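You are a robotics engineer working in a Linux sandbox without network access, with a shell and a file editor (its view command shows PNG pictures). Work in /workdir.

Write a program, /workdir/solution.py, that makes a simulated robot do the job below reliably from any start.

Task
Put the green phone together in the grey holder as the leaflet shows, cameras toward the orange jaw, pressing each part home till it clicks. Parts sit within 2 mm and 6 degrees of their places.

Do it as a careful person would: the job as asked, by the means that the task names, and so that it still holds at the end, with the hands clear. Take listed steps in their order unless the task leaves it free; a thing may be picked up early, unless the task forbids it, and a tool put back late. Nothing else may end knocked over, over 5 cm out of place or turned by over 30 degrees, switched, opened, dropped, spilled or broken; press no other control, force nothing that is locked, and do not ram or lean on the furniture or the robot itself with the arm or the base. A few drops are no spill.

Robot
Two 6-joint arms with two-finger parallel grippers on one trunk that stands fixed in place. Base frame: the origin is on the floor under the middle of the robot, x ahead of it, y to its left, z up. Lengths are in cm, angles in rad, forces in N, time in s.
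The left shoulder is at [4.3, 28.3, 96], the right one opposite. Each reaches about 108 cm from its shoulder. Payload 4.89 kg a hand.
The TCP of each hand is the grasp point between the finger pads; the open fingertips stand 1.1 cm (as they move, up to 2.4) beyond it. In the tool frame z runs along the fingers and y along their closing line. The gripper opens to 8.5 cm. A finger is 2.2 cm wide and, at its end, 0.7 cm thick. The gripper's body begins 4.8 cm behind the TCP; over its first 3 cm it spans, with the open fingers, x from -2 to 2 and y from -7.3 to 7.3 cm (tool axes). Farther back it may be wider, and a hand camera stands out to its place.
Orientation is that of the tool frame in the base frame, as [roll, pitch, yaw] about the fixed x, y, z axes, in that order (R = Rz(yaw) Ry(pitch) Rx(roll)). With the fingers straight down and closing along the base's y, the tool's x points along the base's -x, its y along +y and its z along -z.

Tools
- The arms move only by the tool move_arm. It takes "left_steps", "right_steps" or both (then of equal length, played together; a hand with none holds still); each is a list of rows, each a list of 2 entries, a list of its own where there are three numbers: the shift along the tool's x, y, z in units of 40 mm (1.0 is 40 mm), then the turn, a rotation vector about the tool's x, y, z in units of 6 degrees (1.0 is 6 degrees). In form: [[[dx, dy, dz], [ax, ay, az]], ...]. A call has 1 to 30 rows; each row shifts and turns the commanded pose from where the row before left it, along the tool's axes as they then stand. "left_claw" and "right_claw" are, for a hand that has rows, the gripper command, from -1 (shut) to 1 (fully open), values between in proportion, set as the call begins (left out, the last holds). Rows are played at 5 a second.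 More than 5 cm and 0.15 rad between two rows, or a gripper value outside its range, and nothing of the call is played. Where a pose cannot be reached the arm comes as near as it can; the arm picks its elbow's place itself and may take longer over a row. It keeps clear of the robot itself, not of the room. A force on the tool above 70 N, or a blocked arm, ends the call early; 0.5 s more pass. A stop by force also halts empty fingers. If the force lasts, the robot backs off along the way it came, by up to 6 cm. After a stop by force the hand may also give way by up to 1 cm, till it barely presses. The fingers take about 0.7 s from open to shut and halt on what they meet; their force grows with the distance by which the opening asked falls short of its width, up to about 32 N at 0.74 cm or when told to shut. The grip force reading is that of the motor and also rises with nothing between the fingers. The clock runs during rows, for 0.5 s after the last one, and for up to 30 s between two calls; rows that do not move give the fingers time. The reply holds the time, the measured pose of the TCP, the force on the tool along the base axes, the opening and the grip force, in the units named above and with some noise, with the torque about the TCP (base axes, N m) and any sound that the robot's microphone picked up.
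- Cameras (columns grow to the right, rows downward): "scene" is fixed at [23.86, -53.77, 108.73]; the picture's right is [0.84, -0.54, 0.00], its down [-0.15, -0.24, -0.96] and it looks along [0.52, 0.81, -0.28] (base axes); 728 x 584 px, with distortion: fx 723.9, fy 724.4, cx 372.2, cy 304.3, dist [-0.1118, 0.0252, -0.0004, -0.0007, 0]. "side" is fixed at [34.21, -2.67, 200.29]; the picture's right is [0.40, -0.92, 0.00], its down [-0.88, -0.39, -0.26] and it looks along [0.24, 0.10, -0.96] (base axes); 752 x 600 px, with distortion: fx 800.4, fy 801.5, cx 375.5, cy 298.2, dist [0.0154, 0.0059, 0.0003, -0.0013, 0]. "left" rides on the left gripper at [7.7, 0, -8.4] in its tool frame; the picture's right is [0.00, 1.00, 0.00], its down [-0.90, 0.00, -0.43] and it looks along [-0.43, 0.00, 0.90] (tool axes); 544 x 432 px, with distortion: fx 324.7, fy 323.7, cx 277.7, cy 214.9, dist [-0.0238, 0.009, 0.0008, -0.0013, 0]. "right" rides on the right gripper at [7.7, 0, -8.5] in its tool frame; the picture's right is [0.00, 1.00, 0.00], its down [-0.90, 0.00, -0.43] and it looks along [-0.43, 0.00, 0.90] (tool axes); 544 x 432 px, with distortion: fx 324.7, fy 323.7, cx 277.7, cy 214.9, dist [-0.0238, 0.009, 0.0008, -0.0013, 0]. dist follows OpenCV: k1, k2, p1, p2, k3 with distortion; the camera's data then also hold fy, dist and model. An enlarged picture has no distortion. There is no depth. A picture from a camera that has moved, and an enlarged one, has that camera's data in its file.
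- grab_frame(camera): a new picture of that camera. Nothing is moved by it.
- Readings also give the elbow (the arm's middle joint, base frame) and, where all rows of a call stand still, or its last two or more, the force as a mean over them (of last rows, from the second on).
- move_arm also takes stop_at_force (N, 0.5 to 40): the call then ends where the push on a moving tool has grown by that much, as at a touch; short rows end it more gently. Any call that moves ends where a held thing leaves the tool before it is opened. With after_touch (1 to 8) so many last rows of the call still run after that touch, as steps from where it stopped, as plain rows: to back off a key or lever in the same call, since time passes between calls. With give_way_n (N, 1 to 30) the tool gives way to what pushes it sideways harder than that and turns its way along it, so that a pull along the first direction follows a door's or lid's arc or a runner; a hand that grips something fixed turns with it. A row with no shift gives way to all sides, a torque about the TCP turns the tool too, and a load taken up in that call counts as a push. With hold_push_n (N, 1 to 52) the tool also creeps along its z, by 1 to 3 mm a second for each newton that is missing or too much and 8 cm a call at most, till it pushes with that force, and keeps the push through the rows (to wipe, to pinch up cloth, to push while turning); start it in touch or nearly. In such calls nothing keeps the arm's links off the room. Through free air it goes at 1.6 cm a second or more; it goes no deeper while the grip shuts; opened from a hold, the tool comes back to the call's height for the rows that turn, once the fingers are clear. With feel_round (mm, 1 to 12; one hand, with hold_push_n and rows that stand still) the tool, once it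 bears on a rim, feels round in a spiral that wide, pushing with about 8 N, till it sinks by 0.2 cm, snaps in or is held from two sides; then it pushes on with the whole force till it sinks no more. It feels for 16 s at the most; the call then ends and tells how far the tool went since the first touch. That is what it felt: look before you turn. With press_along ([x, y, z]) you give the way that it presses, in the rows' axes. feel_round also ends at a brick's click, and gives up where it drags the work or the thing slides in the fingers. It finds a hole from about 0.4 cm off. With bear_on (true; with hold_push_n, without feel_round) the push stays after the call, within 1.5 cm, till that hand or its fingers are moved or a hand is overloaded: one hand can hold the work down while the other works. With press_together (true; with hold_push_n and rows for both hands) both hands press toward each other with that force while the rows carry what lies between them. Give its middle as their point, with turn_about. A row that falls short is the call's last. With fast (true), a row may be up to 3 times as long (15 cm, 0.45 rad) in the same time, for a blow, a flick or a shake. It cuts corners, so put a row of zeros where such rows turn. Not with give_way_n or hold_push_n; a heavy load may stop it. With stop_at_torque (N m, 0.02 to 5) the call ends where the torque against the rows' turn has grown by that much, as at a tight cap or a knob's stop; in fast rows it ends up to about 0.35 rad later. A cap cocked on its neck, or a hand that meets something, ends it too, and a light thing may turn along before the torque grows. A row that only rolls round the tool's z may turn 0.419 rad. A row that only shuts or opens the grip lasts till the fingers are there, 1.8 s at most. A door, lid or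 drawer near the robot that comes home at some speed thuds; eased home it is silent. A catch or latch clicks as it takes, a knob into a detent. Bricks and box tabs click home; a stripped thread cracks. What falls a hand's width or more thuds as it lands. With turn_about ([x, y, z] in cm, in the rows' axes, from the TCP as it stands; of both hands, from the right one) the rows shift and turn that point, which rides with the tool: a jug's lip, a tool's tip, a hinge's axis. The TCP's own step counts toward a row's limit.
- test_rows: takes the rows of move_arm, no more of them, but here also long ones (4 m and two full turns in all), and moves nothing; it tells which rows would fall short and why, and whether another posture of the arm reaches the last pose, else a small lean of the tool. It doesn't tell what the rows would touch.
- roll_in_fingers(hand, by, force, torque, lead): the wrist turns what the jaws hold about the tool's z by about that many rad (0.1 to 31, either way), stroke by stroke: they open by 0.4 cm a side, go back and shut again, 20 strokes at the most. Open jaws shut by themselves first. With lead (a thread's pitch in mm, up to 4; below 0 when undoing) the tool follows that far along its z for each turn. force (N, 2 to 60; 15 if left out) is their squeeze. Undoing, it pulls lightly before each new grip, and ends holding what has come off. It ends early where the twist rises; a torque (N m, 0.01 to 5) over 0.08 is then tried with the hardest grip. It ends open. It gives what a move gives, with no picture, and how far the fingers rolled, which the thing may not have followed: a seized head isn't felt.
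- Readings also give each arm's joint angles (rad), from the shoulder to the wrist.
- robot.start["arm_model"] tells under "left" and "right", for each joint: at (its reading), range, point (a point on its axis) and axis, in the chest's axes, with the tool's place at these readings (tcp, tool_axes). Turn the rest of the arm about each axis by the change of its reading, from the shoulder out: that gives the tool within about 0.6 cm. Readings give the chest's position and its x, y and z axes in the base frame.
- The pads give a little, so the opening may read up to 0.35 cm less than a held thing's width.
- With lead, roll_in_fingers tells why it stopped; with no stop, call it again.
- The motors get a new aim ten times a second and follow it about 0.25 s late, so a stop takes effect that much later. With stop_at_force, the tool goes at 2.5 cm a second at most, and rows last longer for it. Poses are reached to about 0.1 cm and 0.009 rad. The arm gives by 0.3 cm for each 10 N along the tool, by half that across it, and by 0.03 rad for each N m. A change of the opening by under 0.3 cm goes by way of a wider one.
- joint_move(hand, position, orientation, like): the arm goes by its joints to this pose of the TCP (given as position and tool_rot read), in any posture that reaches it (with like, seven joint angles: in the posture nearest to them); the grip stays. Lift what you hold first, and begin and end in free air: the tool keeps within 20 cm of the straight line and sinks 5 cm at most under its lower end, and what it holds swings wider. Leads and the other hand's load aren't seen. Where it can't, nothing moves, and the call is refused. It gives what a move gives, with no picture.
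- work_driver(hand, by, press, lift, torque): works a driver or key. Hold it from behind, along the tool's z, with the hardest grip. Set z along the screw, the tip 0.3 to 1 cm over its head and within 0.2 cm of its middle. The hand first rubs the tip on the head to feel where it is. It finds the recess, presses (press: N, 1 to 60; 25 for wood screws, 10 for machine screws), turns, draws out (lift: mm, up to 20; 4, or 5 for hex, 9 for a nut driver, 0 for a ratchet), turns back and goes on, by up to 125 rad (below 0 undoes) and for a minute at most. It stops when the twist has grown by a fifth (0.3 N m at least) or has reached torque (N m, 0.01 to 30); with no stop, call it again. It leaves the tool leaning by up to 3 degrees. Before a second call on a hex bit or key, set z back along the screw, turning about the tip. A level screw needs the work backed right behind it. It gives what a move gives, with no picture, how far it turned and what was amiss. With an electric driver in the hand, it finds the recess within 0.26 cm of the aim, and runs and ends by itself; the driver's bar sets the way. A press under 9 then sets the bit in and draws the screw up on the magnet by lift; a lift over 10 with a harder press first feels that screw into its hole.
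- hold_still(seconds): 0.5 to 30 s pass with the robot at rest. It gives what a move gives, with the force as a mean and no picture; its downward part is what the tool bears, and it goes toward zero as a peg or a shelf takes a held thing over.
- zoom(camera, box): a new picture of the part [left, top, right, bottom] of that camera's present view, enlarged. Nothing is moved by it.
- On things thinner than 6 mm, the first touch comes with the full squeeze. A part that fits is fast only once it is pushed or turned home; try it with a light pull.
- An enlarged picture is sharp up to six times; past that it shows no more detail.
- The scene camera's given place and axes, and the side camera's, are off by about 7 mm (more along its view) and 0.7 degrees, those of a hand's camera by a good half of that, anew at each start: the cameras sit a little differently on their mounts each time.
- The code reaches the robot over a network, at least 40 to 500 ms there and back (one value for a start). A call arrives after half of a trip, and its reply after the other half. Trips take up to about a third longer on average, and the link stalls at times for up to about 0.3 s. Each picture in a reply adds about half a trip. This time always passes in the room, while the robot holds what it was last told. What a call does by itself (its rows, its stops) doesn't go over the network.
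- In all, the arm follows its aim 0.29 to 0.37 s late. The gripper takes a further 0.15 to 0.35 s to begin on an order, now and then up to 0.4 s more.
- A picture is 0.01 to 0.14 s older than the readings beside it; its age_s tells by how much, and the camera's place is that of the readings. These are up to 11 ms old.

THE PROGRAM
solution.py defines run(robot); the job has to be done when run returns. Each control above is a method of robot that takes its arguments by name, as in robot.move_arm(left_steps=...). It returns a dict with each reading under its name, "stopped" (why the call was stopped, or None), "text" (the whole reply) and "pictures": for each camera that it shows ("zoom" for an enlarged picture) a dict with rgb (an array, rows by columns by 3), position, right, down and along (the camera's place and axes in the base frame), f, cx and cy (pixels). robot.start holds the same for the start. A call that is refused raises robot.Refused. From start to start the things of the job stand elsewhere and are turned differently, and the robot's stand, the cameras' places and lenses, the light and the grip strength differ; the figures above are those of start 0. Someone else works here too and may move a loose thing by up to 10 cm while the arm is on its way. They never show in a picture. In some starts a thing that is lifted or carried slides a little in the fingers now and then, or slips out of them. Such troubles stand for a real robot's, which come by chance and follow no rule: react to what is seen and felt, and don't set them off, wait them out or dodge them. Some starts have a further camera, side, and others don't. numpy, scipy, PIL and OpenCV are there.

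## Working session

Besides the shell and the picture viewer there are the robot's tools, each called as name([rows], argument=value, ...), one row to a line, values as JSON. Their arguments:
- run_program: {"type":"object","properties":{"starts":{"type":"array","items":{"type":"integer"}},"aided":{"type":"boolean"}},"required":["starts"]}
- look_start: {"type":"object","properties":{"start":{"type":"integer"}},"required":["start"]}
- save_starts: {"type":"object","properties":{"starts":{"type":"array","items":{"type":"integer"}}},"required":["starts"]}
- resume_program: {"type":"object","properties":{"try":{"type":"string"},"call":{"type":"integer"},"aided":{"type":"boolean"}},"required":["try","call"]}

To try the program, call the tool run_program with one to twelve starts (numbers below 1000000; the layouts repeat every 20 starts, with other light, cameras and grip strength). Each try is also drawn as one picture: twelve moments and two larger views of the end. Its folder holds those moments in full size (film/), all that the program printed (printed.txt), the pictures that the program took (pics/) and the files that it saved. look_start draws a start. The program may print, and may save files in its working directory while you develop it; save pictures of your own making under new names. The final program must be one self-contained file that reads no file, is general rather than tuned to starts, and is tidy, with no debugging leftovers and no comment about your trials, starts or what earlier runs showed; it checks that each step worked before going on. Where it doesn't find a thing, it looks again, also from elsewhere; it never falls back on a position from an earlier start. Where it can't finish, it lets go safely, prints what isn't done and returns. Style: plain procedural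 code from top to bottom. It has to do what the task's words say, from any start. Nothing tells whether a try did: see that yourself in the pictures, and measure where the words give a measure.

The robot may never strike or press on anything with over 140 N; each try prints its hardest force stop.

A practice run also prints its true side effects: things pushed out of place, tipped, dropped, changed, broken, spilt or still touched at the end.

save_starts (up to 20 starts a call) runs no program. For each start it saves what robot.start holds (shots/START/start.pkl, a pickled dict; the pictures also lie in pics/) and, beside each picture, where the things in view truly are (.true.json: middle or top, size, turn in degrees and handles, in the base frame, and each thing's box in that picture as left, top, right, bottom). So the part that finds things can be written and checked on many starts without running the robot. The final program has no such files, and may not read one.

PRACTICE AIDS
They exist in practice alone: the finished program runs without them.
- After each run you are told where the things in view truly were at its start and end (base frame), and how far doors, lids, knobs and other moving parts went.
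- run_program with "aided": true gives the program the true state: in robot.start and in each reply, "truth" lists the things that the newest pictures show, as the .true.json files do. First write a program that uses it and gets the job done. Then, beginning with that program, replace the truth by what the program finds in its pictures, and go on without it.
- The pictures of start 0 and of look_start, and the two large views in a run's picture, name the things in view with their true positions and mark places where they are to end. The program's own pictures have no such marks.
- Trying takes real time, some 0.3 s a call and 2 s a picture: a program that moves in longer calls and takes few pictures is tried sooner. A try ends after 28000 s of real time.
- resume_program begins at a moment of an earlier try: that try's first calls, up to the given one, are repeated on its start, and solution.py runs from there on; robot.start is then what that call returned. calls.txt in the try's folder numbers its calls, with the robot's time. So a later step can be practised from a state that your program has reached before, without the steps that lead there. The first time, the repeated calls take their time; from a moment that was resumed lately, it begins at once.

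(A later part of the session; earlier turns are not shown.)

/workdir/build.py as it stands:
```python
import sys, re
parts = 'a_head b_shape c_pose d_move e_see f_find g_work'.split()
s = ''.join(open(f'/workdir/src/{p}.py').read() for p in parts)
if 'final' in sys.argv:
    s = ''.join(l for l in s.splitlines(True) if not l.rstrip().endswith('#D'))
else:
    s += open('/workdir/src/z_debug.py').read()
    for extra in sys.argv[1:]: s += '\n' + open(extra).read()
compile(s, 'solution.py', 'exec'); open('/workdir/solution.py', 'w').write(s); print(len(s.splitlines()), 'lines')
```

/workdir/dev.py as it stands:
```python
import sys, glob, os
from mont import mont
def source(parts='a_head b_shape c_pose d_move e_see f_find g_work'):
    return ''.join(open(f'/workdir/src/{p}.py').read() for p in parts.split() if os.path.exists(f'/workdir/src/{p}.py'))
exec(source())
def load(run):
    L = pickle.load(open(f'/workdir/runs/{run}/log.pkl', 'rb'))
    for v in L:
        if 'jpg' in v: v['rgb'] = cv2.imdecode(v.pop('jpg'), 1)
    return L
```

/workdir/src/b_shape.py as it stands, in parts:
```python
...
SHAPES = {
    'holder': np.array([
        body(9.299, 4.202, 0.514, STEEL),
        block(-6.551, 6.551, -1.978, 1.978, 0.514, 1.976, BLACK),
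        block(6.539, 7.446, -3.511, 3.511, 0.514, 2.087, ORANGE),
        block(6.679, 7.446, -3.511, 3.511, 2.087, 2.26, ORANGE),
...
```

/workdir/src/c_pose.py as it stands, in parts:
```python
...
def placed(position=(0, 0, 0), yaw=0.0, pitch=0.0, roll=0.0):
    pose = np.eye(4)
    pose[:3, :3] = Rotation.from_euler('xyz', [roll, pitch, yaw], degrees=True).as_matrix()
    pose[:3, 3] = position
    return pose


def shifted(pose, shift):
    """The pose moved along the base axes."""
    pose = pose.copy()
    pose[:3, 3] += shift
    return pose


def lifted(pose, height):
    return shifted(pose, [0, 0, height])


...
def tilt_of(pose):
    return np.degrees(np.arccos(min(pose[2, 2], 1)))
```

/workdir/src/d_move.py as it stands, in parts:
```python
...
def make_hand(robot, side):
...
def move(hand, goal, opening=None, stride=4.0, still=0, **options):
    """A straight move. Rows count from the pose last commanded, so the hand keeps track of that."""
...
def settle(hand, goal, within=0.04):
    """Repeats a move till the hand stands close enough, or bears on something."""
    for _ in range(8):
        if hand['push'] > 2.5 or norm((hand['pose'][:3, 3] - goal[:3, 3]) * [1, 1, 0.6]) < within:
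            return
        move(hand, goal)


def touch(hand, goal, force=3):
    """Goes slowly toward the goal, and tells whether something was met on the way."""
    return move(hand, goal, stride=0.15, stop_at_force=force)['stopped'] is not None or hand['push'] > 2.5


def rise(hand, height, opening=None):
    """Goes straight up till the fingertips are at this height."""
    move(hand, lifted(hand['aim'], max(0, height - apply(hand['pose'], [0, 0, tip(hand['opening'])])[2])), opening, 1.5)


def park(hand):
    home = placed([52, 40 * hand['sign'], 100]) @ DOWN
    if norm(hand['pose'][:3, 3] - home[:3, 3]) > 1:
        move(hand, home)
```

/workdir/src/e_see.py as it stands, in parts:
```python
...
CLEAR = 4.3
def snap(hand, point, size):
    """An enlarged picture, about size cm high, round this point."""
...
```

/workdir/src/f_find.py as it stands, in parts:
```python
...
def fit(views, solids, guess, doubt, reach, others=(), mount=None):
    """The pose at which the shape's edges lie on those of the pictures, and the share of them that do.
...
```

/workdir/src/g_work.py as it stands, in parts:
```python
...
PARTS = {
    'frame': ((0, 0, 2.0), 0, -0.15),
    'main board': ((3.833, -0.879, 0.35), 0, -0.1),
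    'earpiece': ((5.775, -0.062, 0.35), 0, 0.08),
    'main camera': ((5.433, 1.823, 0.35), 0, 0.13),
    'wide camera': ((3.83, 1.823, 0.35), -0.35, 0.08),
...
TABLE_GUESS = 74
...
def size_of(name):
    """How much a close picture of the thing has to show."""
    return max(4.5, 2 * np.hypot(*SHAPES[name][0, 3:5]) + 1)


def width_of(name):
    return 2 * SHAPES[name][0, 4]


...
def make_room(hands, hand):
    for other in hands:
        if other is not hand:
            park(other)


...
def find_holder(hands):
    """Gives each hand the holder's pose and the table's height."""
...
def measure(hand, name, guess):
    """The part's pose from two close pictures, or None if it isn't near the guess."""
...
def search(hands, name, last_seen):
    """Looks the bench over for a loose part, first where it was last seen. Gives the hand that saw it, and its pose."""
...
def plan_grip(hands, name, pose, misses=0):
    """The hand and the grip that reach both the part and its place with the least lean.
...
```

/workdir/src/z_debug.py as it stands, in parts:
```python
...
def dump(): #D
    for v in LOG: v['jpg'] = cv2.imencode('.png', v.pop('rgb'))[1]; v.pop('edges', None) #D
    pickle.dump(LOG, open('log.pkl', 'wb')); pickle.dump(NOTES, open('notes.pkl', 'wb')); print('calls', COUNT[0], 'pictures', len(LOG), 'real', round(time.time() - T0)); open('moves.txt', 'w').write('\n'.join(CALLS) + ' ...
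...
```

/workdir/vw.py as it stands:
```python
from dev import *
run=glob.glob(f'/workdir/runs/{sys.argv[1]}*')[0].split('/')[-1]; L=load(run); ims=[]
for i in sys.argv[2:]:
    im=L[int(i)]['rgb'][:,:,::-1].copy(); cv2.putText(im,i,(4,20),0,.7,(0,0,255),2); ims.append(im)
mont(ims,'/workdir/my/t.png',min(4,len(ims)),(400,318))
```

View /workdir/my/t.png

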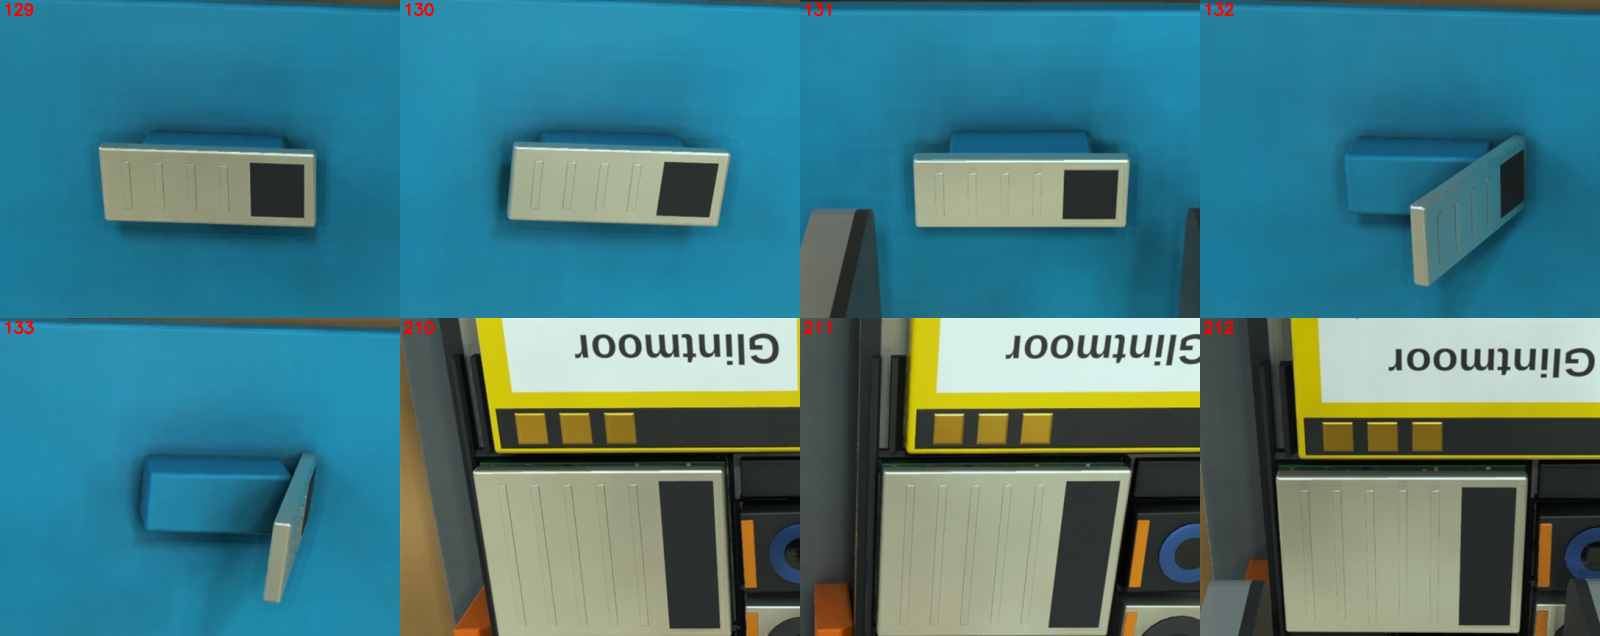

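```bash
cd /workdir && python3 vw.py 021_start45 138 139 140 141 143 144 145 149; cat > an7.py <<'E'
import pickle, glob, numpy as np, re
from numpy.linalg import inv
from scipy.spatial.transform import Rotation as R
np.set_printoptions(suppress=True, precision=2, linewidth=200)
for name in ('port cover', 'board cover', 'usb board', 'main board'):
    print(name)
    for d in sorted(glob.glob('runs/01[89]*') + glob.glob('runs/021*')):
        N = [n for n in pickle.load(open(d + '/notes.pkl', 'rb')) if n['name'] == name]
        txt = open(d + '/moves.txt').read().split('\n')
        out = []
        for n in N:
            rel = inv(n['ref']) @ n['pose'] if n['ref'] is not None else None
            if n['kind'] == 'down':
                l = [t for t in txt if t[:4].strip() == str(n['call'] + 3)]
                out.append('down v%.2f z%.2f r%.1f %s' % (rel[1, 3], rel[2, 3], R.from_matrix(rel[:3, :3]).as_euler('xyz', degrees=True)[0], re.findall(r' w (\S+ \S+)', l[0]) if l else ''))
            if n['kind'] == 'held': out.append('roll %.1f' % R.from_matrix(rel[:3, :3]).as_euler('xyz', degrees=True)[0])
        print('  ', d[5:], ' | '.join(out[:4]))
E
python3 an7.py
```

```text
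port cover
   018_start21 roll -1.0 | roll -1.0
   018_start44 roll -1.0
   018_start56 roll -3.9 | roll -3.8
   019_start40 down v-0.00 z0.06 r0.1 ['2.32 0.2'] | down v0.05 z0.02 r0.1 ['2.93 17.0'] | roll -1.9
   019_start42 down v-0.00 z0.03 r0.3 ['2.94 20.8'] | roll -2.3 | roll -2.4
   019_start43 down v0.03 z0.03 r-0.3 ['2.95 18.4'] | roll 2.2 | roll 2.0
   019_start45 down v-0.06 z0.09 r-0.1 ['2.99 29.8'] | roll -1.0
   019_start46 down v0.03 z0.02 r-0.1 ['2.93 20.9'] | roll 3.7 | roll 3.6
   019_start47 down v0.02 z-0.00 r-0.1 ['2.94 20.3'] | roll -0.1
   019_start48 down v-0.02 z-0.00 r-0.1 ['2.96 23.1'] | roll -3.8 | roll -3.8 | roll -3.8
   019_start49 down v0.04 z0.05 r0.4 ['2.97 29.4'] | roll -0.6
   019_start50 down v-0.03 z-0.04 r0.1 ['2.98 19.5'] | roll -2.4 | roll -9.5 | roll -9.4
   019_start51 down v-0.05 z-0.04 r-0.1 ['2.98 21.2'] | roll -3.0
   019_start52 down v0.03 z-0.03 r0.0 ['2.95 12.1'] | roll -2.2
   019_start53 down v0.03 z0.03 r0.1 ['2.96 38.8'] | roll 1.5 | roll 1.5
   021_start1 down v-0.02 z0.02 r-0.2 ['2.33 0.0'] | down v0.05 z0.32 r-0.2 ['2.45 0.5'] | down v-0.02 z0.11 r-0.0 ['2.39 0.0'] | down v0.01 z0.22 r0.0 ['2.34 0.1']
   021_start45 down v-0.04 z-0.00 r0.2 ['2.96 30.1'] | roll 1.2
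board cover
   018_start21 roll -1.4
   018_start44 roll -2.3 | roll -2.3 | roll -2.3 | roll -2.3
   018_start56 roll -2.8
   019_start40 down v-0.05 z0.00 r0.0 ['3.43 17.2'] | roll -3.5
   019_start42 down v0.03 z-0.00 r-0.0 ['3.41 21.4'] | roll 0.3
   019_start43 down v0.04 z0.04 r-0.1 ['3.44 18.7'] | roll 0.4
   019_start45 down v-0.05 z0.03 r-0.1 ['3.41 30.2'] | roll -1.0 | roll -1.0
   019_start46 down v0.01 z0.05 r0.2 ['3.45 20.3'] | roll 1.1
   019_start47 down v-0.02 z0.01 r-0.3 ['3.44 20.1'] | roll -1.0
   019_start48 down v-0.08 z0.03 r0.0 ['3.44 22.2'] | roll -0.7 | roll -4.8
   019_start49 down v-0.03 z0.01 r0.3 ['3.46 24.1'] | roll -6.0
   019_start50 down v-0.03 z0.02 r-0.5 ['3.43 26.0'] | roll -0.7 | roll -0.7 | roll -0.8
   019_start51 down v-0.02 z-0.04 r0.0 ['3.44 20.6'] | roll 1.9
   019_start52 down v0.02 z-0.03 r0.3 ['3.47 12.6'] | roll -0.8
   019_start53 down v0.02 z-0.05 r-0.0 ['3.46 37.3'] | roll -3.7 | roll -7.8 | roll -7.8
   021_start1 down v0.01 z0.06 r-0.1 ['2.82 0.3'] | down v-0.01 z-0.03 r-0.1 ['3.44 23.5'] | roll -0.2 | down v0.04 z0.26 r-0.1 ['2.82 1.2']
   021_start45 down v-0.04 z0.03 r-0.0 ['3.43 30.5'] | roll -1.2 | roll -1.2 | down v-0.06 z0.23 r-0.4 ['2.91 1.0']
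usb board
   018_start21 roll -0.8
   018_start44 roll 1.8 | roll 1.8 | roll 1.9
   018_start56 roll 1.5 | roll 1.2 | roll 1.3 | roll 1.3
   019_start40 down v-0.02 z-0.02 r-0.2 ['2.96 17.0'] | roll -2.1 | roll -2.1 | roll -2.0
   019_start42 down v0.02 z-0.04 r0.3 ['2.96 22.3'] | roll 1.4 | roll 1.3
   019_start43 down v-0.05 z0.03 r-0.0 ['2.96 18.8'] | roll -5.1
   019_start45 down v-0.00 z-0.07 r0.2 ['2.94 30.5'] | roll 2.3 | roll 2.2
   019_start46 down v0.05 z-0.05 r0.1 ['2.97 20.7'] | roll 0.8 | roll 1.0 | roll 0.8
   019_start47 down v0.01 z-0.01 r-0.0 ['2.97 20.0'] | roll 1.0
   019_start48 down v0.01 z-0.06 r-0.1 ['2.94 22.4'] | roll 1.1 | roll 1.1 | roll 1.1
   019_start49 down v-0.01 z-0.00 r-0.2 ['2.94 32.7'] | roll -3.0
   019_start50 down v-0.06 z-0.05 r-0.5 ['2.94 29.4'] | roll 1.9
   019_start51 down v0.00 z-0.05 r0.1 ['2.94 20.8'] | roll 3.1
   019_start52 down v0.04 z-0.07 r0.0 ['2.95 11.3'] | roll 0.6 | roll 0.6
   019_start53 down v0.03 z-0.07 r-0.0 ['2.98 37.7'] | roll 1.0 | roll 1.1
   021_start1 down v0.01 z-0.01 r-0.1 ['2.98 23.7'] | roll -3.1
   021_start45 down v-0.01 z-0.00 r-0.3 ['2.92 30.2'] | roll -1.7 | roll -1.5
main board
   018_start21 roll 1.4
   018_start44 roll -0.6
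   018_start56 roll -1.0 | roll -0.9
   019_start40 down v-0.03 z-0.03 r0.1 ['3.44 17.1'] | roll -1.5 | roll -1.5
   019_start42 down v-0.04 z0.01 r0.0 ['3.45 22.1'] | roll 2.2 | roll 2.1 | roll 2.1
   019_start43 down v0.03 z-0.00 r-0.0 ['3.46 19.1'] | roll 1.8
   019_start45 down v-0.02 z-0.00 r-0.3 ['3.46 29.8'] | roll -2.8 | roll -3.0
   019_start46 down v-0.01 z-0.01 r0.0 ['3.43 20.9'] | roll -1.7 | roll -1.9
   019_start47 down v0.02 z-0.01 r-0.1 ['3.44 20.7'] | roll 0.4 | roll 0.5
   019_start48 down v0.05 z-0.02 r-0.0 ['3.44 22.7'] | roll 1.6
   019_start49 down v0.04 z-0.02 r0.0 ['3.45 32.2'] | roll 0.8 | roll 0.7
   019_start50 down v-0.03 z0.02 r0.0 ['3.44 29.7'] | roll 1.3
   019_start51 down v0.01 z-0.01 r0.2 ['3.43 20.9'] | roll 1.1
   019_start52 down v-0.01 z0.04 r0.4 ['3.43 12.3'] | roll -1.0
   019_start53 down v0.02 z0.00 r-0.1 ['3.43 38.4'] | roll -1.0 | roll -1.3
   021_start1 down v0.03 z-0.06 r-0.2 ['3.45 24.4'] | roll 0.9 | roll 0.8 | roll 0.9
   021_start45 down v0.03 z0.02 r-0.0 ['3.44 30.4'] | roll 1.0
```

View /workdir/my/t.png

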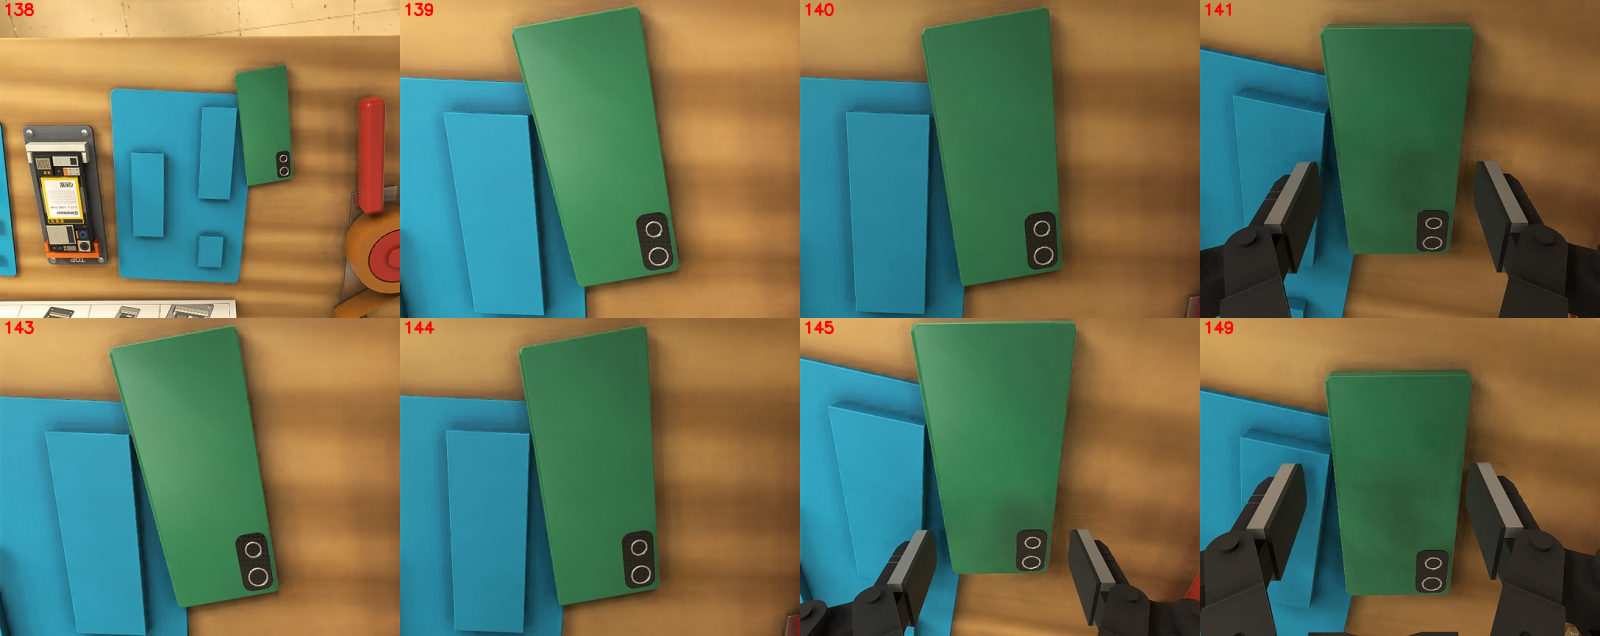

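```bash
cd /workdir && grep -A6 "down r port" runs/019_start40/moves.txt | cut -c1-260 | head -16; grep -A7 "down r board" runs/021_start1/moves.txt | cut -c1-260 | head -16; grep -h -A4 "# down" runs/01[89]*/moves.txt runs/021*/moves.txt | grep -c "held th"; grep -h -B3 "held th" runs/01[89]*/moves.txt runs/021*/moves.txt | grep "#\|held th" | cut -c1-200
```

```text
    # down r port cover q 0.00 [-0.   -0.    0.06] [ 0.1  0.1 -0.1] views [] 
482 r t 679.9 n 1 at [56.87 -2.82 77.54] miss [0.   0.02 0.01] rot [ 3.  2. -1.] F [-0.23, 0.05, -0.04] w 3.17 0.1 q4 1.73 
483 r t 681.6 n 1 at [56.87 -2.82 77.55] miss [0.   0.01 0.01] rot [ 3.  2. -1.] F [-0.2, 0.05, -0.03] w 2.94 2.1 q4 1.73 
484 r t 687.4 n 1 at [56.9  -2.81 77.74] miss [0.03 0.01 0.19] rot [ 4.  0. -1.] F [-0.29, -0.47, 4.21] w 2.32 0.2 q4 1.73 
485 r t 689.2 n 1 at [56.89 -2.82 77.7 ] miss [-0.   -0.01  0.02] rot [ 3.  2. -1.] F [-0.28, -0.09, -0.18] w 3.71 0.0 q4 1.73 
486 r t 690.4 n 2 at [56.77 -3.03 80.32] miss [-0.12 -0.21 -0.29] rot [ 3.  2. -1.] F [-0.6, 0.0, 0.1] w 3.74 0.0 q4 1.73 
487 r t 692.7 n 4 at [59.06  0.21 81.32] miss [ 0.   -0.   -0.01] rot [-0.  2. -9.] F [0.27, 0.09, -0.01] w 3.95 0.2 q4 1.59 
--
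    # down r port cover q 0.00 [-0.03  0.05  0.02] [ 0.1  0.2 -0. ] views [] 
498 r t 705.2 n 1 at [57.85 -2.51 77.49] miss [-0.01  0.    0.  ] rot [ 3.  4. -1.] F [-0.07, 0.03, 0.04] w 3.14 0.2 q4 1.70 
499 r t 706.9 n 1 at [57.85 -2.51 77.49] miss [-0.  0.  0.] rot [ 3.  4. -1.] F [0.01, -0.12, 0.17] w 2.93 2.5 q4 1.70 
500 r t 708.1 n 1 at [57.85 -2.51 77.49] miss [-0.  0.  0.] rot [ 3.  4. -1.] F [0.02, -0.13, 0.02] w 2.93 17.0 q4 1.70 
501 r t 709.3 n 2 at [57.76 -2.49 80.37] miss [-0.09  0.02  0.04] rot [ 2.  4. -1.] F [0.1, -0.5, -0.1] w 2.93 16.8 q4 1.69 
502 r t 711.6 n 8 at [65.45 11.02 80.09] miss [ 0.17 -0.14 -0.1 ] rot [ 2.  0. -5.] F [-0.4, 0.0, 0.3] w 2.93 16.8 q4 1.13 
    # held r port cover q 0.98 [ 0.01  0.06 -0.01] [-1.9  1.9  0.1] views [128] 
    # down r board cover q 0.00 [0.01 0.01 0.06] [-0.1 -0.2  0. ] views [] 
494 r t 645.0 n 1 at [ 62.63 -21.84  77.47] miss [0.   0.   0.02] rot [-2. -3. -0.] F [-0.09, -0.22, 0.0] w 3.62 0.0 q4 1.86 
495 r t 646.5 n 1 at [ 62.63 -21.84  77.47] miss [0.   0.   0.01] rot [-2. -3. -0.] F [0.16, -0.05, 0.1] w 3.44 3.4 q4 1.86 
496 r t 647.8 n 1 at [ 62.63 -21.83  77.47] miss [0.   0.01 0.  ] rot [-2. -3. -0.] F [-0.55, -0.61, 1.39] w 2.82 0.3 q4 1.86 stopped in row 1 (right hand): the held thing left the tool; the commanded pose is now the measured one
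497 r t 649.1 n 1 at [ 62.63 -21.83  77.47] miss [0. 0. 0.] rot [-2. -3. -0.] F [0.14, -0.09, 0.13] w 4.2 0.1 q4 1.86 
498 r t 650.4 n 3 at [ 62.55 -21.96  80.55] miss [-0.08 -0.13  0.02] rot [-2. -3. -0.] F [0.2, 0.3, 0.1] w 4.2 0.1 q4 1.85 
499 r t 652.5 n 4 at [ 65.19 -18.81  81.37] miss [-0.02  0.02 -0.06] rot [-7. -2. -0.] F [0.37, 0.15, 0.0] w 4.42 0.0 q4 1.73 
501 r t 654.1 n 4 at [ 65.26 -24.72  81.45] miss [0.05 0.11 0.02] rot [-4. -2. -0.] F [-0.17, -0.4, 0.03] w 4.42 0.0 q4 1.79 
--
    # down r board cover q 0.00 [-0.05 -0.01 -0.03] [-0.1  0.1 -0.1] views [] 
510 r t 664.9 n 1 at [ 64.32 -21.27  77.38] miss [-0.01 -0.   -0.01] rot [-2.  1. -2.] F [0.26, -0.18, -0.16] w 3.6 0.1 q4 1.80 
511 r t 666.4 n 1 at [ 64.32 -21.29  77.43] miss [-0.   -0.02  0.05] rot [-2.  1. -2.] F [0.07, -0.26, 0.45] w 3.44 4.2 q4 1.80 
512 r t 667.7 n 1 at [ 64.31 -21.3   77.47] miss [-0.01 -0.02  0.05] rot [-4.  0. -2.] F [0.01, -0.35, 0.39] w 3.44 23.5 q4 1.80 
513 r t 668.8 n 2 at [ 64.31 -21.2   80.32] miss [-0.    0.1   0.03] rot [-1.  1. -2.] F [-0.4, -0.2, -0.2] w 3.44 23.1 q4 1.79 
514 r t 671.7 n 11 at [75.48 -1.04 80.03] miss [ 0.   -0.11 -0.18] rot [-5. -4.  2.] F [0.3, 0.2, 0.7] w 3.44 23.6 q4 1.08 
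    # held r board cover q 1.00 [-0.01 -0.07  0.02] [-0.2 -0.6 -0.6] views [122] 
2
421 l t 645.8 n 7 at [69.29 -5.   80.28] miss [-0.03  0.06  0.01] rot [ 0. -0.  2.] F [0.6, -0.2, -0.2] w 3.85 0.1 q4 1.17 stopped in row 7 (left hand): the held thing left the tool; the commanded pos
517 l t 789.3 n 3 at [72.55  2.57 78.14] miss [-0.18  0.43 -1.93] rot [ 4.  5. -3.] F [-0.3, 0.2, 0.6] w 5.43 0.0 q4 1.06 stopped in row 3 (left hand): the held thing left the tool; the commanded pose
    # lost l battery q 0.00 [-0.02 -0.02  2.22] [-0.1 -0.  -0. ] views [] 
465 l t 595.4 n 1 at [86.12 26.25 79.69] miss [-0.01  0.   -0.94] rot [ 1. -5.  4.] F [0.5, 0.0, 0.4] w 3.86 0.1 q4 1.04 stopped in row 1 (left hand): the held thing left the tool; the commanded pose 
599 l t 759.8 n 11 at [78.92  8.9  79.66] miss [-1.09  3.91 -0.11] rot [  2.   1. -32.] F [0.2, -1.5, 0.9] w 5.14 0.1 q4 1.12 stopped in row 10 (left hand): the held thing left the tool; the commanded
647 l t 826.5 n 4 at [80.08  5.01 79.98] miss [-0.03  0.13  0.1 ] rot [-6.  2. -0.] F [-0.2, 0.0, 0.5] w 5.19 0.1 q4 0.98 stopped in row 4 (left hand): the held thing left the tool; the commanded pose
472 l t 619.5 n 10 at [84.24 -4.83 80.07] miss [0.04 0.18 0.11] rot [-4.  1. -1.] F [0.5, -0.3, 0.4] w 3.91 0.3 q4 0.44 stopped in row 10 (left hand): the held thing left the tool; the commanded pose 
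    # touch r battery q 0.00 [-0.03  0.07  0.26] [ 0.1 -0.  -0.8] views [] 
500 r t 655.5 n 2 at [84.33 -4.85 79.11] miss [-0.04  0.13 -0.37] rot [  2.   1. -13.] F [-0.9, 0.7, 0.4] w 3.87 0.0 q4 0.76 heard: snap | stopped in row 2 (right hand): the held thing left the tool; 
627 l t 816.6 n 12 at [82.34  8.73 80.09] miss [-4.75 13.79 -0.23] rot [-39.   0.  85.] F [0.0, -0.4, -1.1] w 5.24 0.0 q4 1.12 stopped in row 7 (left hand): the held thing left the tool; the commanded
222 l t 327.9 n 7 at [80.75  7.79 80.35] miss [ 0.38 -3.96  0.12] rot [ 1. -5. 10.] F [-0.1, 0.5, 0.3] w 0.88 0.0 q4 1.01 stopped in row 6 (left hand): the held thing left the tool; the commanded pose
    # down r board cover q 0.00 [0.01 0.01 0.06] [-0.1 -0.2  0. ] views [] 
496 r t 647.8 n 1 at [ 62.63 -21.83  77.47] miss [0.   0.01 0.  ] rot [-2. -3. -0.] F [-0.55, -0.61, 1.39] w 2.82 0.3 q4 1.86 stopped in row 1 (right hand): the held thing left the tool; the commanded
    # down r port cover q 0.00 [ 0.01 -0.02  0.02] [-0.2 -0.1  0.2] views [] 
554 r t 722.3 n 1 at [ 57.55 -18.06  77.51] miss [-0.01  0.01 -0.  ] rot [-3. -1. -4.] F [-0.47, -0.41, 1.8] w 2.33 0.0 q4 1.96 stopped in row 1 (right hand): the held thing left the tool; the command
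```

```bash
cd /workdir && cat > exp15.py <<'E'

RES = []
def holds(hand, name):
    return hand['squeeze'] > 1.2 and abs(hand['opening'] - width_of(name)) < 0.2
def roll_now(hand, name, held):
    guess = hand['pose'] @ held
    view = snap(hand, guess[:3, 3], size_of(name))
    pose, share = fit([view], SHAPES[name], guess, [0.1, 0.1, 0.03, 0.08, 0.01, 0.005], 0.2, [])
    return round(Rotation.from_matrix((inv(guess) @ pose)[:3, :3]).as_euler('xyz', degrees=True)[0], 1), round(share, 2)
def cycle(hands, name, pose, depth, steps):
    PARTS[name] = (PARTS[name][0], 0, depth)
    hand, grip = plan_grip(hands, name, pose); make_room(hands, hand)
    width, goal = width_of(name), pose @ grip
    move(hand, lifted(goal, 0.9), width + 0.8, still=2)
    if not touch(hand, goal): settle(hand, goal, 0.06)
    off = (inv(goal) @ hand['pose'])[:3, 3].round(2)
    for s in steps: move(hand, hand['aim'], width + s)
    r = dict(name=name, depth=depth, steps=steps, off=off.tolist(), w=round(hand['opening'] - width, 2), f=hand['squeeze'], ok=holds(hand, name))
    RES.append(r)
    if r['ok']:
        held = inv(hand['pose']) @ pose; down = hand['pose'].copy()
        move(hand, lifted(down, 1.0), still=1)
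        r['roll'] = roll_now(hand, name, held); r['f2'] = hand['squeeze']
        move(hand, shifted(down, [0, 5, 2.0]), stride=2.5); move(hand, lifted(down, 1.0), stride=2.5, still=1)
        r['roll2'] = roll_now(hand, name, held); r['ok2'] = holds(hand, name)
        settle(hand, lifted(down, 0.5)); move(hand, lifted(down, 0.2)); settle(hand, lifted(down, 0.15), 0.06)
        move(hand, hand['aim'], width + 0.35, still=1)
    else: move(hand, hand['aim'], width + 0.8)
    rise(hand, hand['table'] + CLEAR)
    return hand
def run(robot):
    hands = [make_hand(robot, side) for side in ('left', 'right')]
    for hand in hands: hand['table'] = TABLE_GUESS
    combos = [(-0.15, (0.2, -0.12, -0.6)), (-0.4, (0.2, -0.12, -0.6)), (-0.15, (0.15, -0.25)), (-0.4, (0.15, -0.25)), (-0.4, (-0.25,))]
    rng = np.random.default_rng(int(abs(robot.start['right_wrist_force'][0]) * 1000 + abs(robot.start['left_wrist_force'][1]) * 77))
    try:
        find_holder(hands)
        for hand in hands: hand['frame'] = hand['holder'] @ placed((0, 0, 2.0))
        for name in ('board cover', 'port cover', 'usb board'):
            hand, pose = search(hands, name, None)
            for i in np.r_[rng.permutation(5), rng.permutation(5)][:5 if name == 'usb board' else 10]:
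                hand = cycle(hands, name, pose, *combos[i])
                pose = measure(hand, name, pose)
                if pose is None or tilt_of(pose) > 5 or pose[2, 3] < 75: RES[-1]['fell'] = True; break
    except Exception: traceback.print_exc()
    for hand in hands:
        rise(hand, hand['table'] + CLEAR); park(hand)
    pickle.dump(RES, open('res.pkl', 'wb')); dump()
E
python3 build.py exp15.py
```

```text
1008 lines
```

run_program(starts=[1,40,53,52,50,46])

```text
start 1: the program ran to its end; ended at 602 s after 549 calls; force stops 0; side effects: none; picture: runs/022_start1/film.png
truly, at the start (base frame, cm): bare phone frame middle [68.1, 12.0, 75.5], turned -90.0 degrees; main board middle [62.9, -13.8, 75.4], turned -92.0 degrees; main camera middle [73.9, -13.4, 75.5], turned -92.0 degrees; earpiece middle [68.3, -23.8, 75.4], turned -92.0 degrees; wide camera middle [68.5, -18.4, 75.5], turned -92.0 degrees; usb board middle [73.5, -24.0, 75.4], turned -92.0 degrees; vibration motor middle [73.7, -18.6, 75.4], turned -92.0 degrees; loudspeaker middle [68.7, -13.2, 75.5], turned -92.0 degrees; slim battery middle [75.4, 20.5, 75.4], turned -90.0 degrees; board cover middle [62.6, -21.8, 75.3], turned -92.0 degrees; port cover middle [57.6, -18.0, 75.3], turned -92.0 degrees; green back shell middle [62.4, 20.4, 75.0], turned -90.0 degrees; small parts mat middle [65.9, -18.3, 74.6], turned -92.0 degrees; large parts mat middle [68.1, 16.2, 74.6], turned -90.0 degrees; red tape gun middle [72.4, 40.4, 76.9], turned 10.0 degrees; green phone leaflet middle [90.8, 4.2, 88.5], turned -86.0 degrees
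truly, at the end (base frame, cm): bare phone frame middle [68.1, 12.0, 75.5], turned -90.0 degrees; main board middle [63.0, -13.6, 75.4], turned -93.0 degrees; main camera middle [74.0, -13.3, 75.5], turned -93.0 degrees; earpiece middle [68.3, -23.7, 75.4], turned -93.0 degrees; wide camera middle [68.5, -18.3, 75.5], turned -93.0 degrees; usb board middle [73.4, -24.0, 75.4], turned -90.0 degrees; vibration motor middle [73.7, -18.5, 75.4], turned -93.0 degrees; loudspeaker middle [68.8, -13.1, 75.5], turned -93.0 degrees; slim battery middle [75.4, 20.5, 75.4], turned -90.0 degrees; board cover middle [62.5, -18.6, 74.5], turned -93.0 degrees; port cover middle [57.6, -17.2, 75.3], turned -84.0 degrees; green back shell middle [62.4, 20.4, 75.0], turned -90.0 degrees; red tape gun middle [72.4, 40.4, 76.9], turned 10.0 degrees; brown return carton right bottom flap middle [61.3, 60.0, 74.4], turned to -0.0 degrees (shut 90.0, open 0.0); brown return carton back bottom flap middle [60.9, 63.0, 75.1], turned to 0.0 degrees (shut 90.0, open 0.0); brown return carton right wall middle [69.0, 60.0, 74.4], turned to 2.0 degrees (shut 90.0, open 0.0)
truly, parts that move: light switch rocker turns from -7 (shut) to 7 (open) degrees: 7 at the start, 7 to 7 on the way, 7 at the end; brown return carton right bottom flap turns from 90 (shut) to 0 (open) degrees: -0 at the start, -0 to -0 on the way, -0 at the end; brown return carton back bottom flap turns from 90 (shut) to 0 (open) degrees: 0 at the start, 0 to 0 on the way, 0 at the end; brown return carton right wall turns from 90 (shut) to 0 (open) degrees: 2 at the start, 2 to 2 on the way, 2 at the end
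calls 453 pictures 96 real 762

start 40: the program ran to its end; ended at 811 s after 669 calls; force stops 0; side effects: none; picture: runs/022_start40/film.png
truly, at the start (base frame, cm): bare phone frame middle [70.7, 23.8, 75.5], turned -90.0 degrees; main board middle [62.4, 1.2, 75.4], turned -95.0 degrees; main camera middle [73.4, 1.1, 75.5], turned -95.0 degrees; earpiece middle [67.4, -9.1, 75.4], turned -95.0 degrees; wide camera middle [67.8, -3.7, 75.5], turned -95.0 degrees; usb board middle [72.6, -9.5, 75.4], turned -95.0 degrees; vibration motor middle [73.0, -4.1, 75.4], turned -95.0 degrees; loudspeaker middle [68.2, 1.5, 75.5], turned -95.0 degrees; slim battery middle [78.1, 32.2, 75.4], turned -90.0 degrees; board cover middle [61.8, -6.8, 75.3], turned -95.0 degrees; port cover middle [56.9, -2.8, 75.3], turned -95.0 degrees; green back shell middle [56.2, 32.0, 74.6], turned 174.0 degrees; large parts mat middle [70.7, 28.0, 74.6], turned -90.0 degrees; small parts mat middle [65.2, -3.5, 74.6], turned -95.0 degrees; light switch rocker middle [98.6, -5.0, 114.3], turned to 7.0 degrees (shut -7.0, open 7.0); green phone leaflet middle [92.2, 13.7, 88.5], turned -89.0 degrees
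truly, at the end (base frame, cm): bare phone frame middle [70.7, 23.8, 75.5], turned -90.0 degrees; main board middle [62.6, 1.7, 75.4], turned -96.0 degrees; main camera middle [73.6, 1.3, 75.5], turned -96.0 degrees; earpiece middle [67.3, -8.6, 75.4], turned -96.0 degrees; wide camera middle [67.9, -3.3, 75.5], turned -96.0 degrees; usb board middle [72.5, -8.8, 75.4], turned -96.0 degrees; vibration motor middle [73.1, -3.8, 75.4], turned -96.0 degrees; loudspeaker middle [68.4, 1.9, 75.5], turned -96.0 degrees; slim battery middle [78.1, 32.2, 75.4], turned -90.0 degrees; board cover middle [61.8, -5.7, 75.3], turned -97.0 degrees; port cover middle [56.9, -1.7, 75.3], turned -92.0 degrees; green back shell middle [56.2, 32.0, 74.6], turned 174.0 degrees; large parts mat middle [70.7, 28.0, 74.6], turned -90.0 degrees; red tape gun middle [72.4, 50.4, 76.9], turned 10.0 degrees; brown return carton right bottom flap middle [61.3, 70.0, 74.4], turned to -0.0 degrees (shut 90.0, open 0.0); brown return carton back bottom flap middle [60.9, 73.0, 75.1], turned to 0.0 degrees (shut 90.0, open 0.0)
truly, parts that move: light switch rocker turns from -7 (shut) to 7 (open) degrees: 7 at the start, 7 to 7 on the way, 7 at the end; brown return carton right bottom flap turns from 90 (shut) to 0 (open) degrees: -0 at the start, -0 to -0 on the way, -0 at the end; brown return carton back bottom flap turns from 90 (shut) to 0 (open) degrees: 0 at the start, 0 to 0 on the way, 0 at the end
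calls 547 pictures 122 real 1053

start 53: the program ran to its end; ended at 721 s after 675 calls; force stops 0; side effects: none; picture: runs/022_start53/film.png
truly, at the start (base frame, cm): bare phone frame middle [67.0, 21.9, 75.5], turned -85.0 degrees; main board middle [62.5, -4.7, 75.4], turned -90.0 degrees; main camera middle [73.5, -3.9, 75.5], turned -90.0 degrees; earpiece middle [68.3, -14.5, 75.4], turned -90.0 degrees; wide camera middle [68.3, -9.1, 75.5], turned -90.0 degrees; usb board middle [73.5, -14.5, 75.4], turned -90.0 degrees; vibration motor middle [73.5, -9.1, 75.4], turned -90.0 degrees; loudspeaker middle [68.3, -3.9, 75.5], turned -90.0 degrees; slim battery middle [73.6, 30.9, 75.4], turned -85.0 degrees; board cover middle [62.5, -12.7, 75.3], turned -90.0 degrees; port cover middle [57.3, -9.1, 75.3], turned -90.0 degrees; green back shell middle [60.7, 29.7, 75.0], turned -85.0 degrees; large parts mat middle [66.6, 26.1, 74.6], turned -85.0 degrees; small parts mat middle [65.7, -9.1, 74.6], turned -90.0 degrees; green phone leaflet middle [90.1, 5.7, 88.5], turned -88.0 degrees
truly, at the end (base frame, cm): bare phone frame middle [67.0, 21.9, 75.5], turned -85.0 degrees; main board middle [62.6, -4.4, 75.4], turned -91.0 degrees; main camera middle [73.6, -3.7, 75.5], turned -91.0 degrees; earpiece middle [68.3, -14.2, 75.4], turned -91.0 degrees; wide camera middle [68.3, -8.8, 75.5], turned -91.0 degrees; usb board middle [73.3, -14.0, 75.4], turned -89.0 degrees; vibration motor middle [73.5, -8.9, 75.4], turned -91.0 degrees; loudspeaker middle [68.4, -3.6, 75.5], turned -90.0 degrees; slim battery middle [73.6, 30.9, 75.4], turned -85.0 degrees; board cover middle [62.5, -11.9, 75.3], turned -90.0 degrees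; port cover middle [57.3, -8.3, 75.3], turned -88.0 degrees; green back shell middle [60.7, 29.7, 75.0], turned -85.0 degrees; large parts mat middle [66.6, 26.1, 74.6], turned -85.0 degrees; red tape gun middle [72.4, 50.4, 76.9], turned 10.0 degrees; brown return carton right bottom flap middle [61.3, 70.0, 74.4], turned to -0.0 degrees (shut 90.0, open 0.0); brown return carton back bottom flap middle [60.9, 73.0, 75.1], turned to 0.0 degrees (shut 90.0, open 0.0)
truly, parts that move: brown return carton right bottom flap turns from 90 (shut) to 0 (open) degrees: -0 at the start, -0 to -0 on the way, -0 at the end; brown return carton back bottom flap turns from 90 (shut) to 0 (open) degrees: 0 at the start, 0 to 0 on the way, 0 at the end
calls 553 pictures 122 real 973

start 52: the program ran to its end; ended at 770 s after 626 calls; force stops 0; side effects: none; picture: runs/022_start52/film.png
truly, at the start (base frame, cm): bare phone frame middle [75.5, 21.8, 75.5], turned -90.0 degrees; main board middle [70.3, -3.4, 75.4], turned -89.0 degrees; main camera middle [81.3, -2.3, 75.5], turned -89.0 degrees; earpiece middle [76.4, -13.0, 75.4], turned -89.0 degrees; wide camera middle [76.2, -7.6, 75.5], turned -89.0 degrees; usb board middle [81.6, -12.9, 75.4], turned -89.0 degrees; vibration motor middle [81.4, -7.5, 75.4], turned -89.0 degrees; loudspeaker middle [76.1, -2.4, 75.5], turned -89.0 degrees; slim battery middle [82.9, 30.2, 75.4], turned -90.0 degrees; board cover middle [70.5, -11.4, 75.3], turned -89.0 degrees; port cover middle [65.2, -7.9, 75.3], turned -89.0 degrees; green back shell middle [59.5, 25.8, 74.4], turned -180.0 degrees; large parts mat middle [75.5, 26.0, 74.6], turned -90.0 degrees; small parts mat middle [73.6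, -7.7, 74.6], turned -89.0 degrees; red tape gun middle [77.4, 50.4, 76.9], turned 10.0 degrees; green phone leaflet middle [96.9, 10.0, 88.5], turned -90.0 degrees
truly, at the end (base frame, cm): bare phone frame middle [75.5, 21.8, 75.5], turned -90.0 degrees; main board middle [70.3, -3.4, 75.4], turned -89.0 degrees; main camera middle [81.3, -2.3, 75.5], turned -89.0 degrees; earpiece middle [76.4, -13.0, 75.4], turned -89.0 degrees; wide camera middle [76.2, -7.6, 75.5], turned -89.0 degrees; usb board middle [81.6, -12.8, 75.4], turned -86.0 degrees; vibration motor middle [81.4, -7.5, 75.4], turned -89.0 degrees; loudspeaker middle [76.1, -2.4, 75.5], turned -89.0 degrees; slim battery middle [82.9, 30.2, 75.4], turned -90.0 degrees; board cover middle [70.1, -11.3, 75.3], turned -85.0 degrees; port cover middle [65.0, -6.8, 75.2], turned -82.0 degrees; green back shell middle [59.5, 25.8, 74.4], turned -180.0 degrees; large parts mat middle [75.5, 26.0, 74.6], turned -90.0 degrees; red tape gun middle [77.4, 50.4, 76.9], turned 10.0 degrees; brown return carton right bottom flap middle [66.3, 70.0, 74.4], turned to -0.0 degrees (shut 90.0, open 0.0); brown return carton back bottom flap middle [65.9, 73.0, 75.1], turned to 0.0 degrees (shut 90.0, open 0.0)
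truly, parts that move: light switch rocker turns from -7 (shut) to 7 (open) degrees: 7 at the start, 7 to 7 on the way, 7 at the end; brown return carton right bottom flap turns from 90 (shut) to 0 (open) degrees: -0 at the start, -0 to -0 on the way, -0 at the end; brown return carton back bottom flap turns from 90 (shut) to 0 (open) degrees: 0 at the start, 0 to 0 on the way, 0 at the end
calls 514 pictures 112 real 958

start 50: the program ran to its end; ended at 759 s after 676 calls; force stops 0; side effects: none; picture: runs/022_start50/film.png
truly, at the start (base frame, cm): bare phone frame middle [72.4, 22.2, 75.5], turned -92.0 degrees; main board middle [68.7, -3.7, 75.4], turned -94.0 degrees; main camera middle [79.7, -3.8, 75.5], turned -94.0 degrees; earpiece middle [73.8, -13.9, 75.4], turned -94.0 degrees; wide camera middle [74.2, -8.6, 75.5], turned -94.0 degrees; usb board middle [78.9, -14.3, 75.4], turned -94.0 degrees; vibration motor middle [79.3, -8.9, 75.4], turned -94.0 degrees; loudspeaker middle [74.5, -3.4, 75.5], turned -94.0 degrees; slim battery middle [80.0, 30.4, 75.4], turned -92.0 degrees; board cover middle [68.1, -11.7, 75.3], turned -94.0 degrees; port cover middle [63.2, -7.7, 75.3], turned -94.0 degrees; green back shell middle [67.0, 30.8, 75.0], turned -92.0 degrees; large parts mat middle [72.5, 26.4, 74.6], turned -92.0 degrees; red tape gun middle [77.4, 50.4, 76.9], turned 10.0 degrees; small parts mat middle [71.6, -8.4, 74.6], turned -94.0 degrees; green phone leaflet middle [96.9, 15.6, 88.5], turned -88.0 degrees
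truly, at the end (base frame, cm): bare phone frame middle [72.4, 22.2, 75.5], turned -92.0 degrees; main board middle [68.7, -3.6, 75.4], turned -94.0 degrees; main camera middle [79.7, -3.6, 75.5], turned -94.0 degrees; earpiece middle [73.8, -13.7, 75.4], turned -94.0 degrees; wide camera middle [74.2, -8.4, 75.5], turned -94.0 degrees; usb board middle [78.9, -14.4, 75.4], turned -94.0 degrees; vibration motor middle [79.3, -8.8, 75.4], turned -94.0 degrees; loudspeaker middle [74.5, -3.2, 75.5], turned -94.0 degrees; slim battery middle [80.0, 30.4, 75.4], turned -92.0 degrees; board cover middle [68.4, -11.5, 75.3], turned -91.0 degrees; port cover middle [63.4, -8.1, 75.3], turned -91.0 degrees; green back shell middle [67.0, 30.8, 75.0], turned -92.0 degrees; large parts mat middle [72.5, 26.4, 74.6], turned -92.0 degrees; red tape gun middle [77.4, 50.4, 76.9], turned 10.0 degrees
calls 556 pictures 120 real 1003

start 46: the program ran to its end; ended at 837 s after 659 calls; force stops 0; side effects: none; picture: runs/022_start46/film.png
truly, at the start (base frame, cm): bare phone frame middle [79.7, 9.0, 75.5], turned -88.0 degrees; main board middle [75.7, -11.7, 75.4], turned -77.0 degrees; main camera middle [86.2, -8.5, 75.5], turned -77.0 degrees; earpiece middle [83.5, -20.0, 75.4], turned -77.0 degrees; wide camera middle [82.3, -14.7, 75.5], turned -77.0 degrees; usb board middle [88.6, -18.9, 75.4], turned -77.0 degrees; vibration motor middle [87.4, -13.6, 75.4], turned -77.0 degrees; loudspeaker middle [81.2, -9.7, 75.5], turned -77.0 degrees; slim battery middle [86.8, 17.7, 75.4], turned -88.0 degrees; board cover middle [77.5, -19.5, 75.3], turned -77.0 degrees; port cover middle [71.6, -17.2, 75.3], turned -77.0 degrees; green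 back shell middle [65.4, 10.1, 74.6], turned -177.0 degrees; small parts mat middle [79.8, -15.3, 74.6], turned -77.0 degrees; large parts mat middle [79.6, 13.2, 74.6], turned -88.0 degrees
truly, at the end (base frame, cm): bare phone frame middle [79.7, 9.0, 75.5], turned -88.0 degrees; main board middle [75.7, -11.7, 75.4], turned -77.0 degrees; main camera middle [86.2, -8.5, 75.5], turned -77.0 degrees; earpiece middle [83.5, -20.0, 75.4], turned -77.0 degrees; wide camera middle [82.3, -14.7, 75.5], turned -77.0 degrees; usb board middle [88.5, -18.8, 75.4], turned -77.0 degrees; vibration motor middle [87.4, -13.6, 75.4], turned -77.0 degrees; loudspeaker middle [81.2, -9.7, 75.5], turned -77.0 degrees; slim battery middle [86.8, 17.7, 75.4], turned -88.0 degrees; board cover middle [77.5, -19.5, 75.3], turned -76.0 degrees; port cover middle [71.6, -17.2, 75.3], turned -75.0 degrees; green back shell middle [65.4, 10.1, 74.6], turned -177.0 degrees; brown return carton right bottom flap middle [71.3, 60.0, 74.4], turned to -0.0 degrees (shut 90.0, open 0.0); brown return carton back bottom flap middle [70.9, 63.0, 75.1], turned to 0.0 degrees (shut 90.0, open 0.0); red tape gun middle [82.4, 40.4, 76.9], turned 10.0 degrees; brown return carton right wall middle [79.0, 60.0, 74.4], turned to 2.0 degrees (shut 90.0, open 0.0)
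truly, parts that move: light switch rocker turns from -7 (shut) to 7 (open) degrees: 7 at the start, 7 to 7 on the way, 7 at the end; brown return carton right bottom flap turns from 90 (shut) to 0 (open) degrees: -0 at the start, -0 to -0 on the way, -0 at the end; brown return carton back bottom flap turns from 90 (shut) to 0 (open) degrees: 0 at the start, 0 to 0 on the way, 0 at the end; brown return carton right wall turns from 90 (shut) to 0 (open) degrees: 2 at the start, 2 to 2 on the way, 2 at the end
calls 537 pictures 122 real 1048
```

```bash
cd /workdir && cat > an8.py <<'E'
import pickle, glob, numpy as np, sys, collections
G = collections.defaultdict(list)
for d in sorted(glob.glob('runs/%s*' % sys.argv[1])):
    for r in pickle.load(open(d + '/res.pkl', 'rb')):
        r['run'] = d[14:]; G[(r['depth'], r['steps'])].append(r)
for k, rs in sorted(G.items()):
    ok = [r for r in rs if r['ok']]
    print(k, 'n', len(rs), 'fail', [(r['run'], r['name'][:4], r['w'], r['f']) for r in rs if not r['ok']], 'lost', [(r['run'], r['name'][:4], r['f'], r['f2']) for r in ok if not r['ok2']], 'fell', [(r['run'], r['name'][:4]) for r in rs if r.get('fell')])
    print('    |roll|', np.round(np.percentile([abs(r['roll'][0]) for r in ok], [50, 75, 90, 100]), 1), 'after carry', np.round(np.percentile([abs(r['roll2'][0]) for r in ok if r['ok2']], [50, 75, 90, 100]), 1), 'f', np.round(np.percentile([r['f'] for r in ok], [0, 10, 50, 100]), 1), 'w', np.percentile([r['w'] for r in ok], [0, 100]))
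E
python3 an8.py 022
```

```text
(-0.4, (-0.25,)) n 28 fail [] lost [] fell []
    |roll| [3.3 4.5 5.1 7.7] after carry [3.6 4.9 6.1 9.3] f [ 3.7  4.6  6.5 14. ] w [-0.06  0.03]
(-0.4, (0.15, -0.25)) n 28 fail [] lost [] fell []
    |roll| [1.6 2.1 3.3 8.1] after carry [1.6 2.1 3.3 8.1] f [ 4.3  5.4  7.8 15.1] w [-0.03  0.04]
(-0.4, (0.2, -0.12, -0.6)) n 28 fail [] lost [] fell []
    |roll| [1.6 2.3 3.8 6.3] after carry [1.6 2.3 3.9 6.2] f [11.4 12.2 20.2 38.3] w [-0.04  0.03]
(-0.15, (0.15, -0.25)) n 28 fail [('1', 'port', np.float64(-0.26), 0.1)] lost [] fell []
    |roll| [0.9 1.6 2.1 3.7] after carry [0.9 1.6 2.1 3.7] f [ 5.1  6.4  8.3 15.3] w [-0.03  0.03]
(-0.15, (0.2, -0.12, -0.6)) n 29 fail [('1', 'port', np.float64(-0.61), 0.4), ('50', 'boar', np.float64(-0.61), 0.1)] lost [('1', 'boar', 22.9, 22.5), ('1', 'usb ', 23.4, 0.4), ('52', 'port', 11.5, 12.0)] fell [('1', 'boar'), ('52', 'port')]
    |roll| [1.3 2.  3.3 6.3] after carry [1.4 2.  3.1 6.3] f [11.5 12.3 20.9 39.2] w [-0.04  0.03]
```

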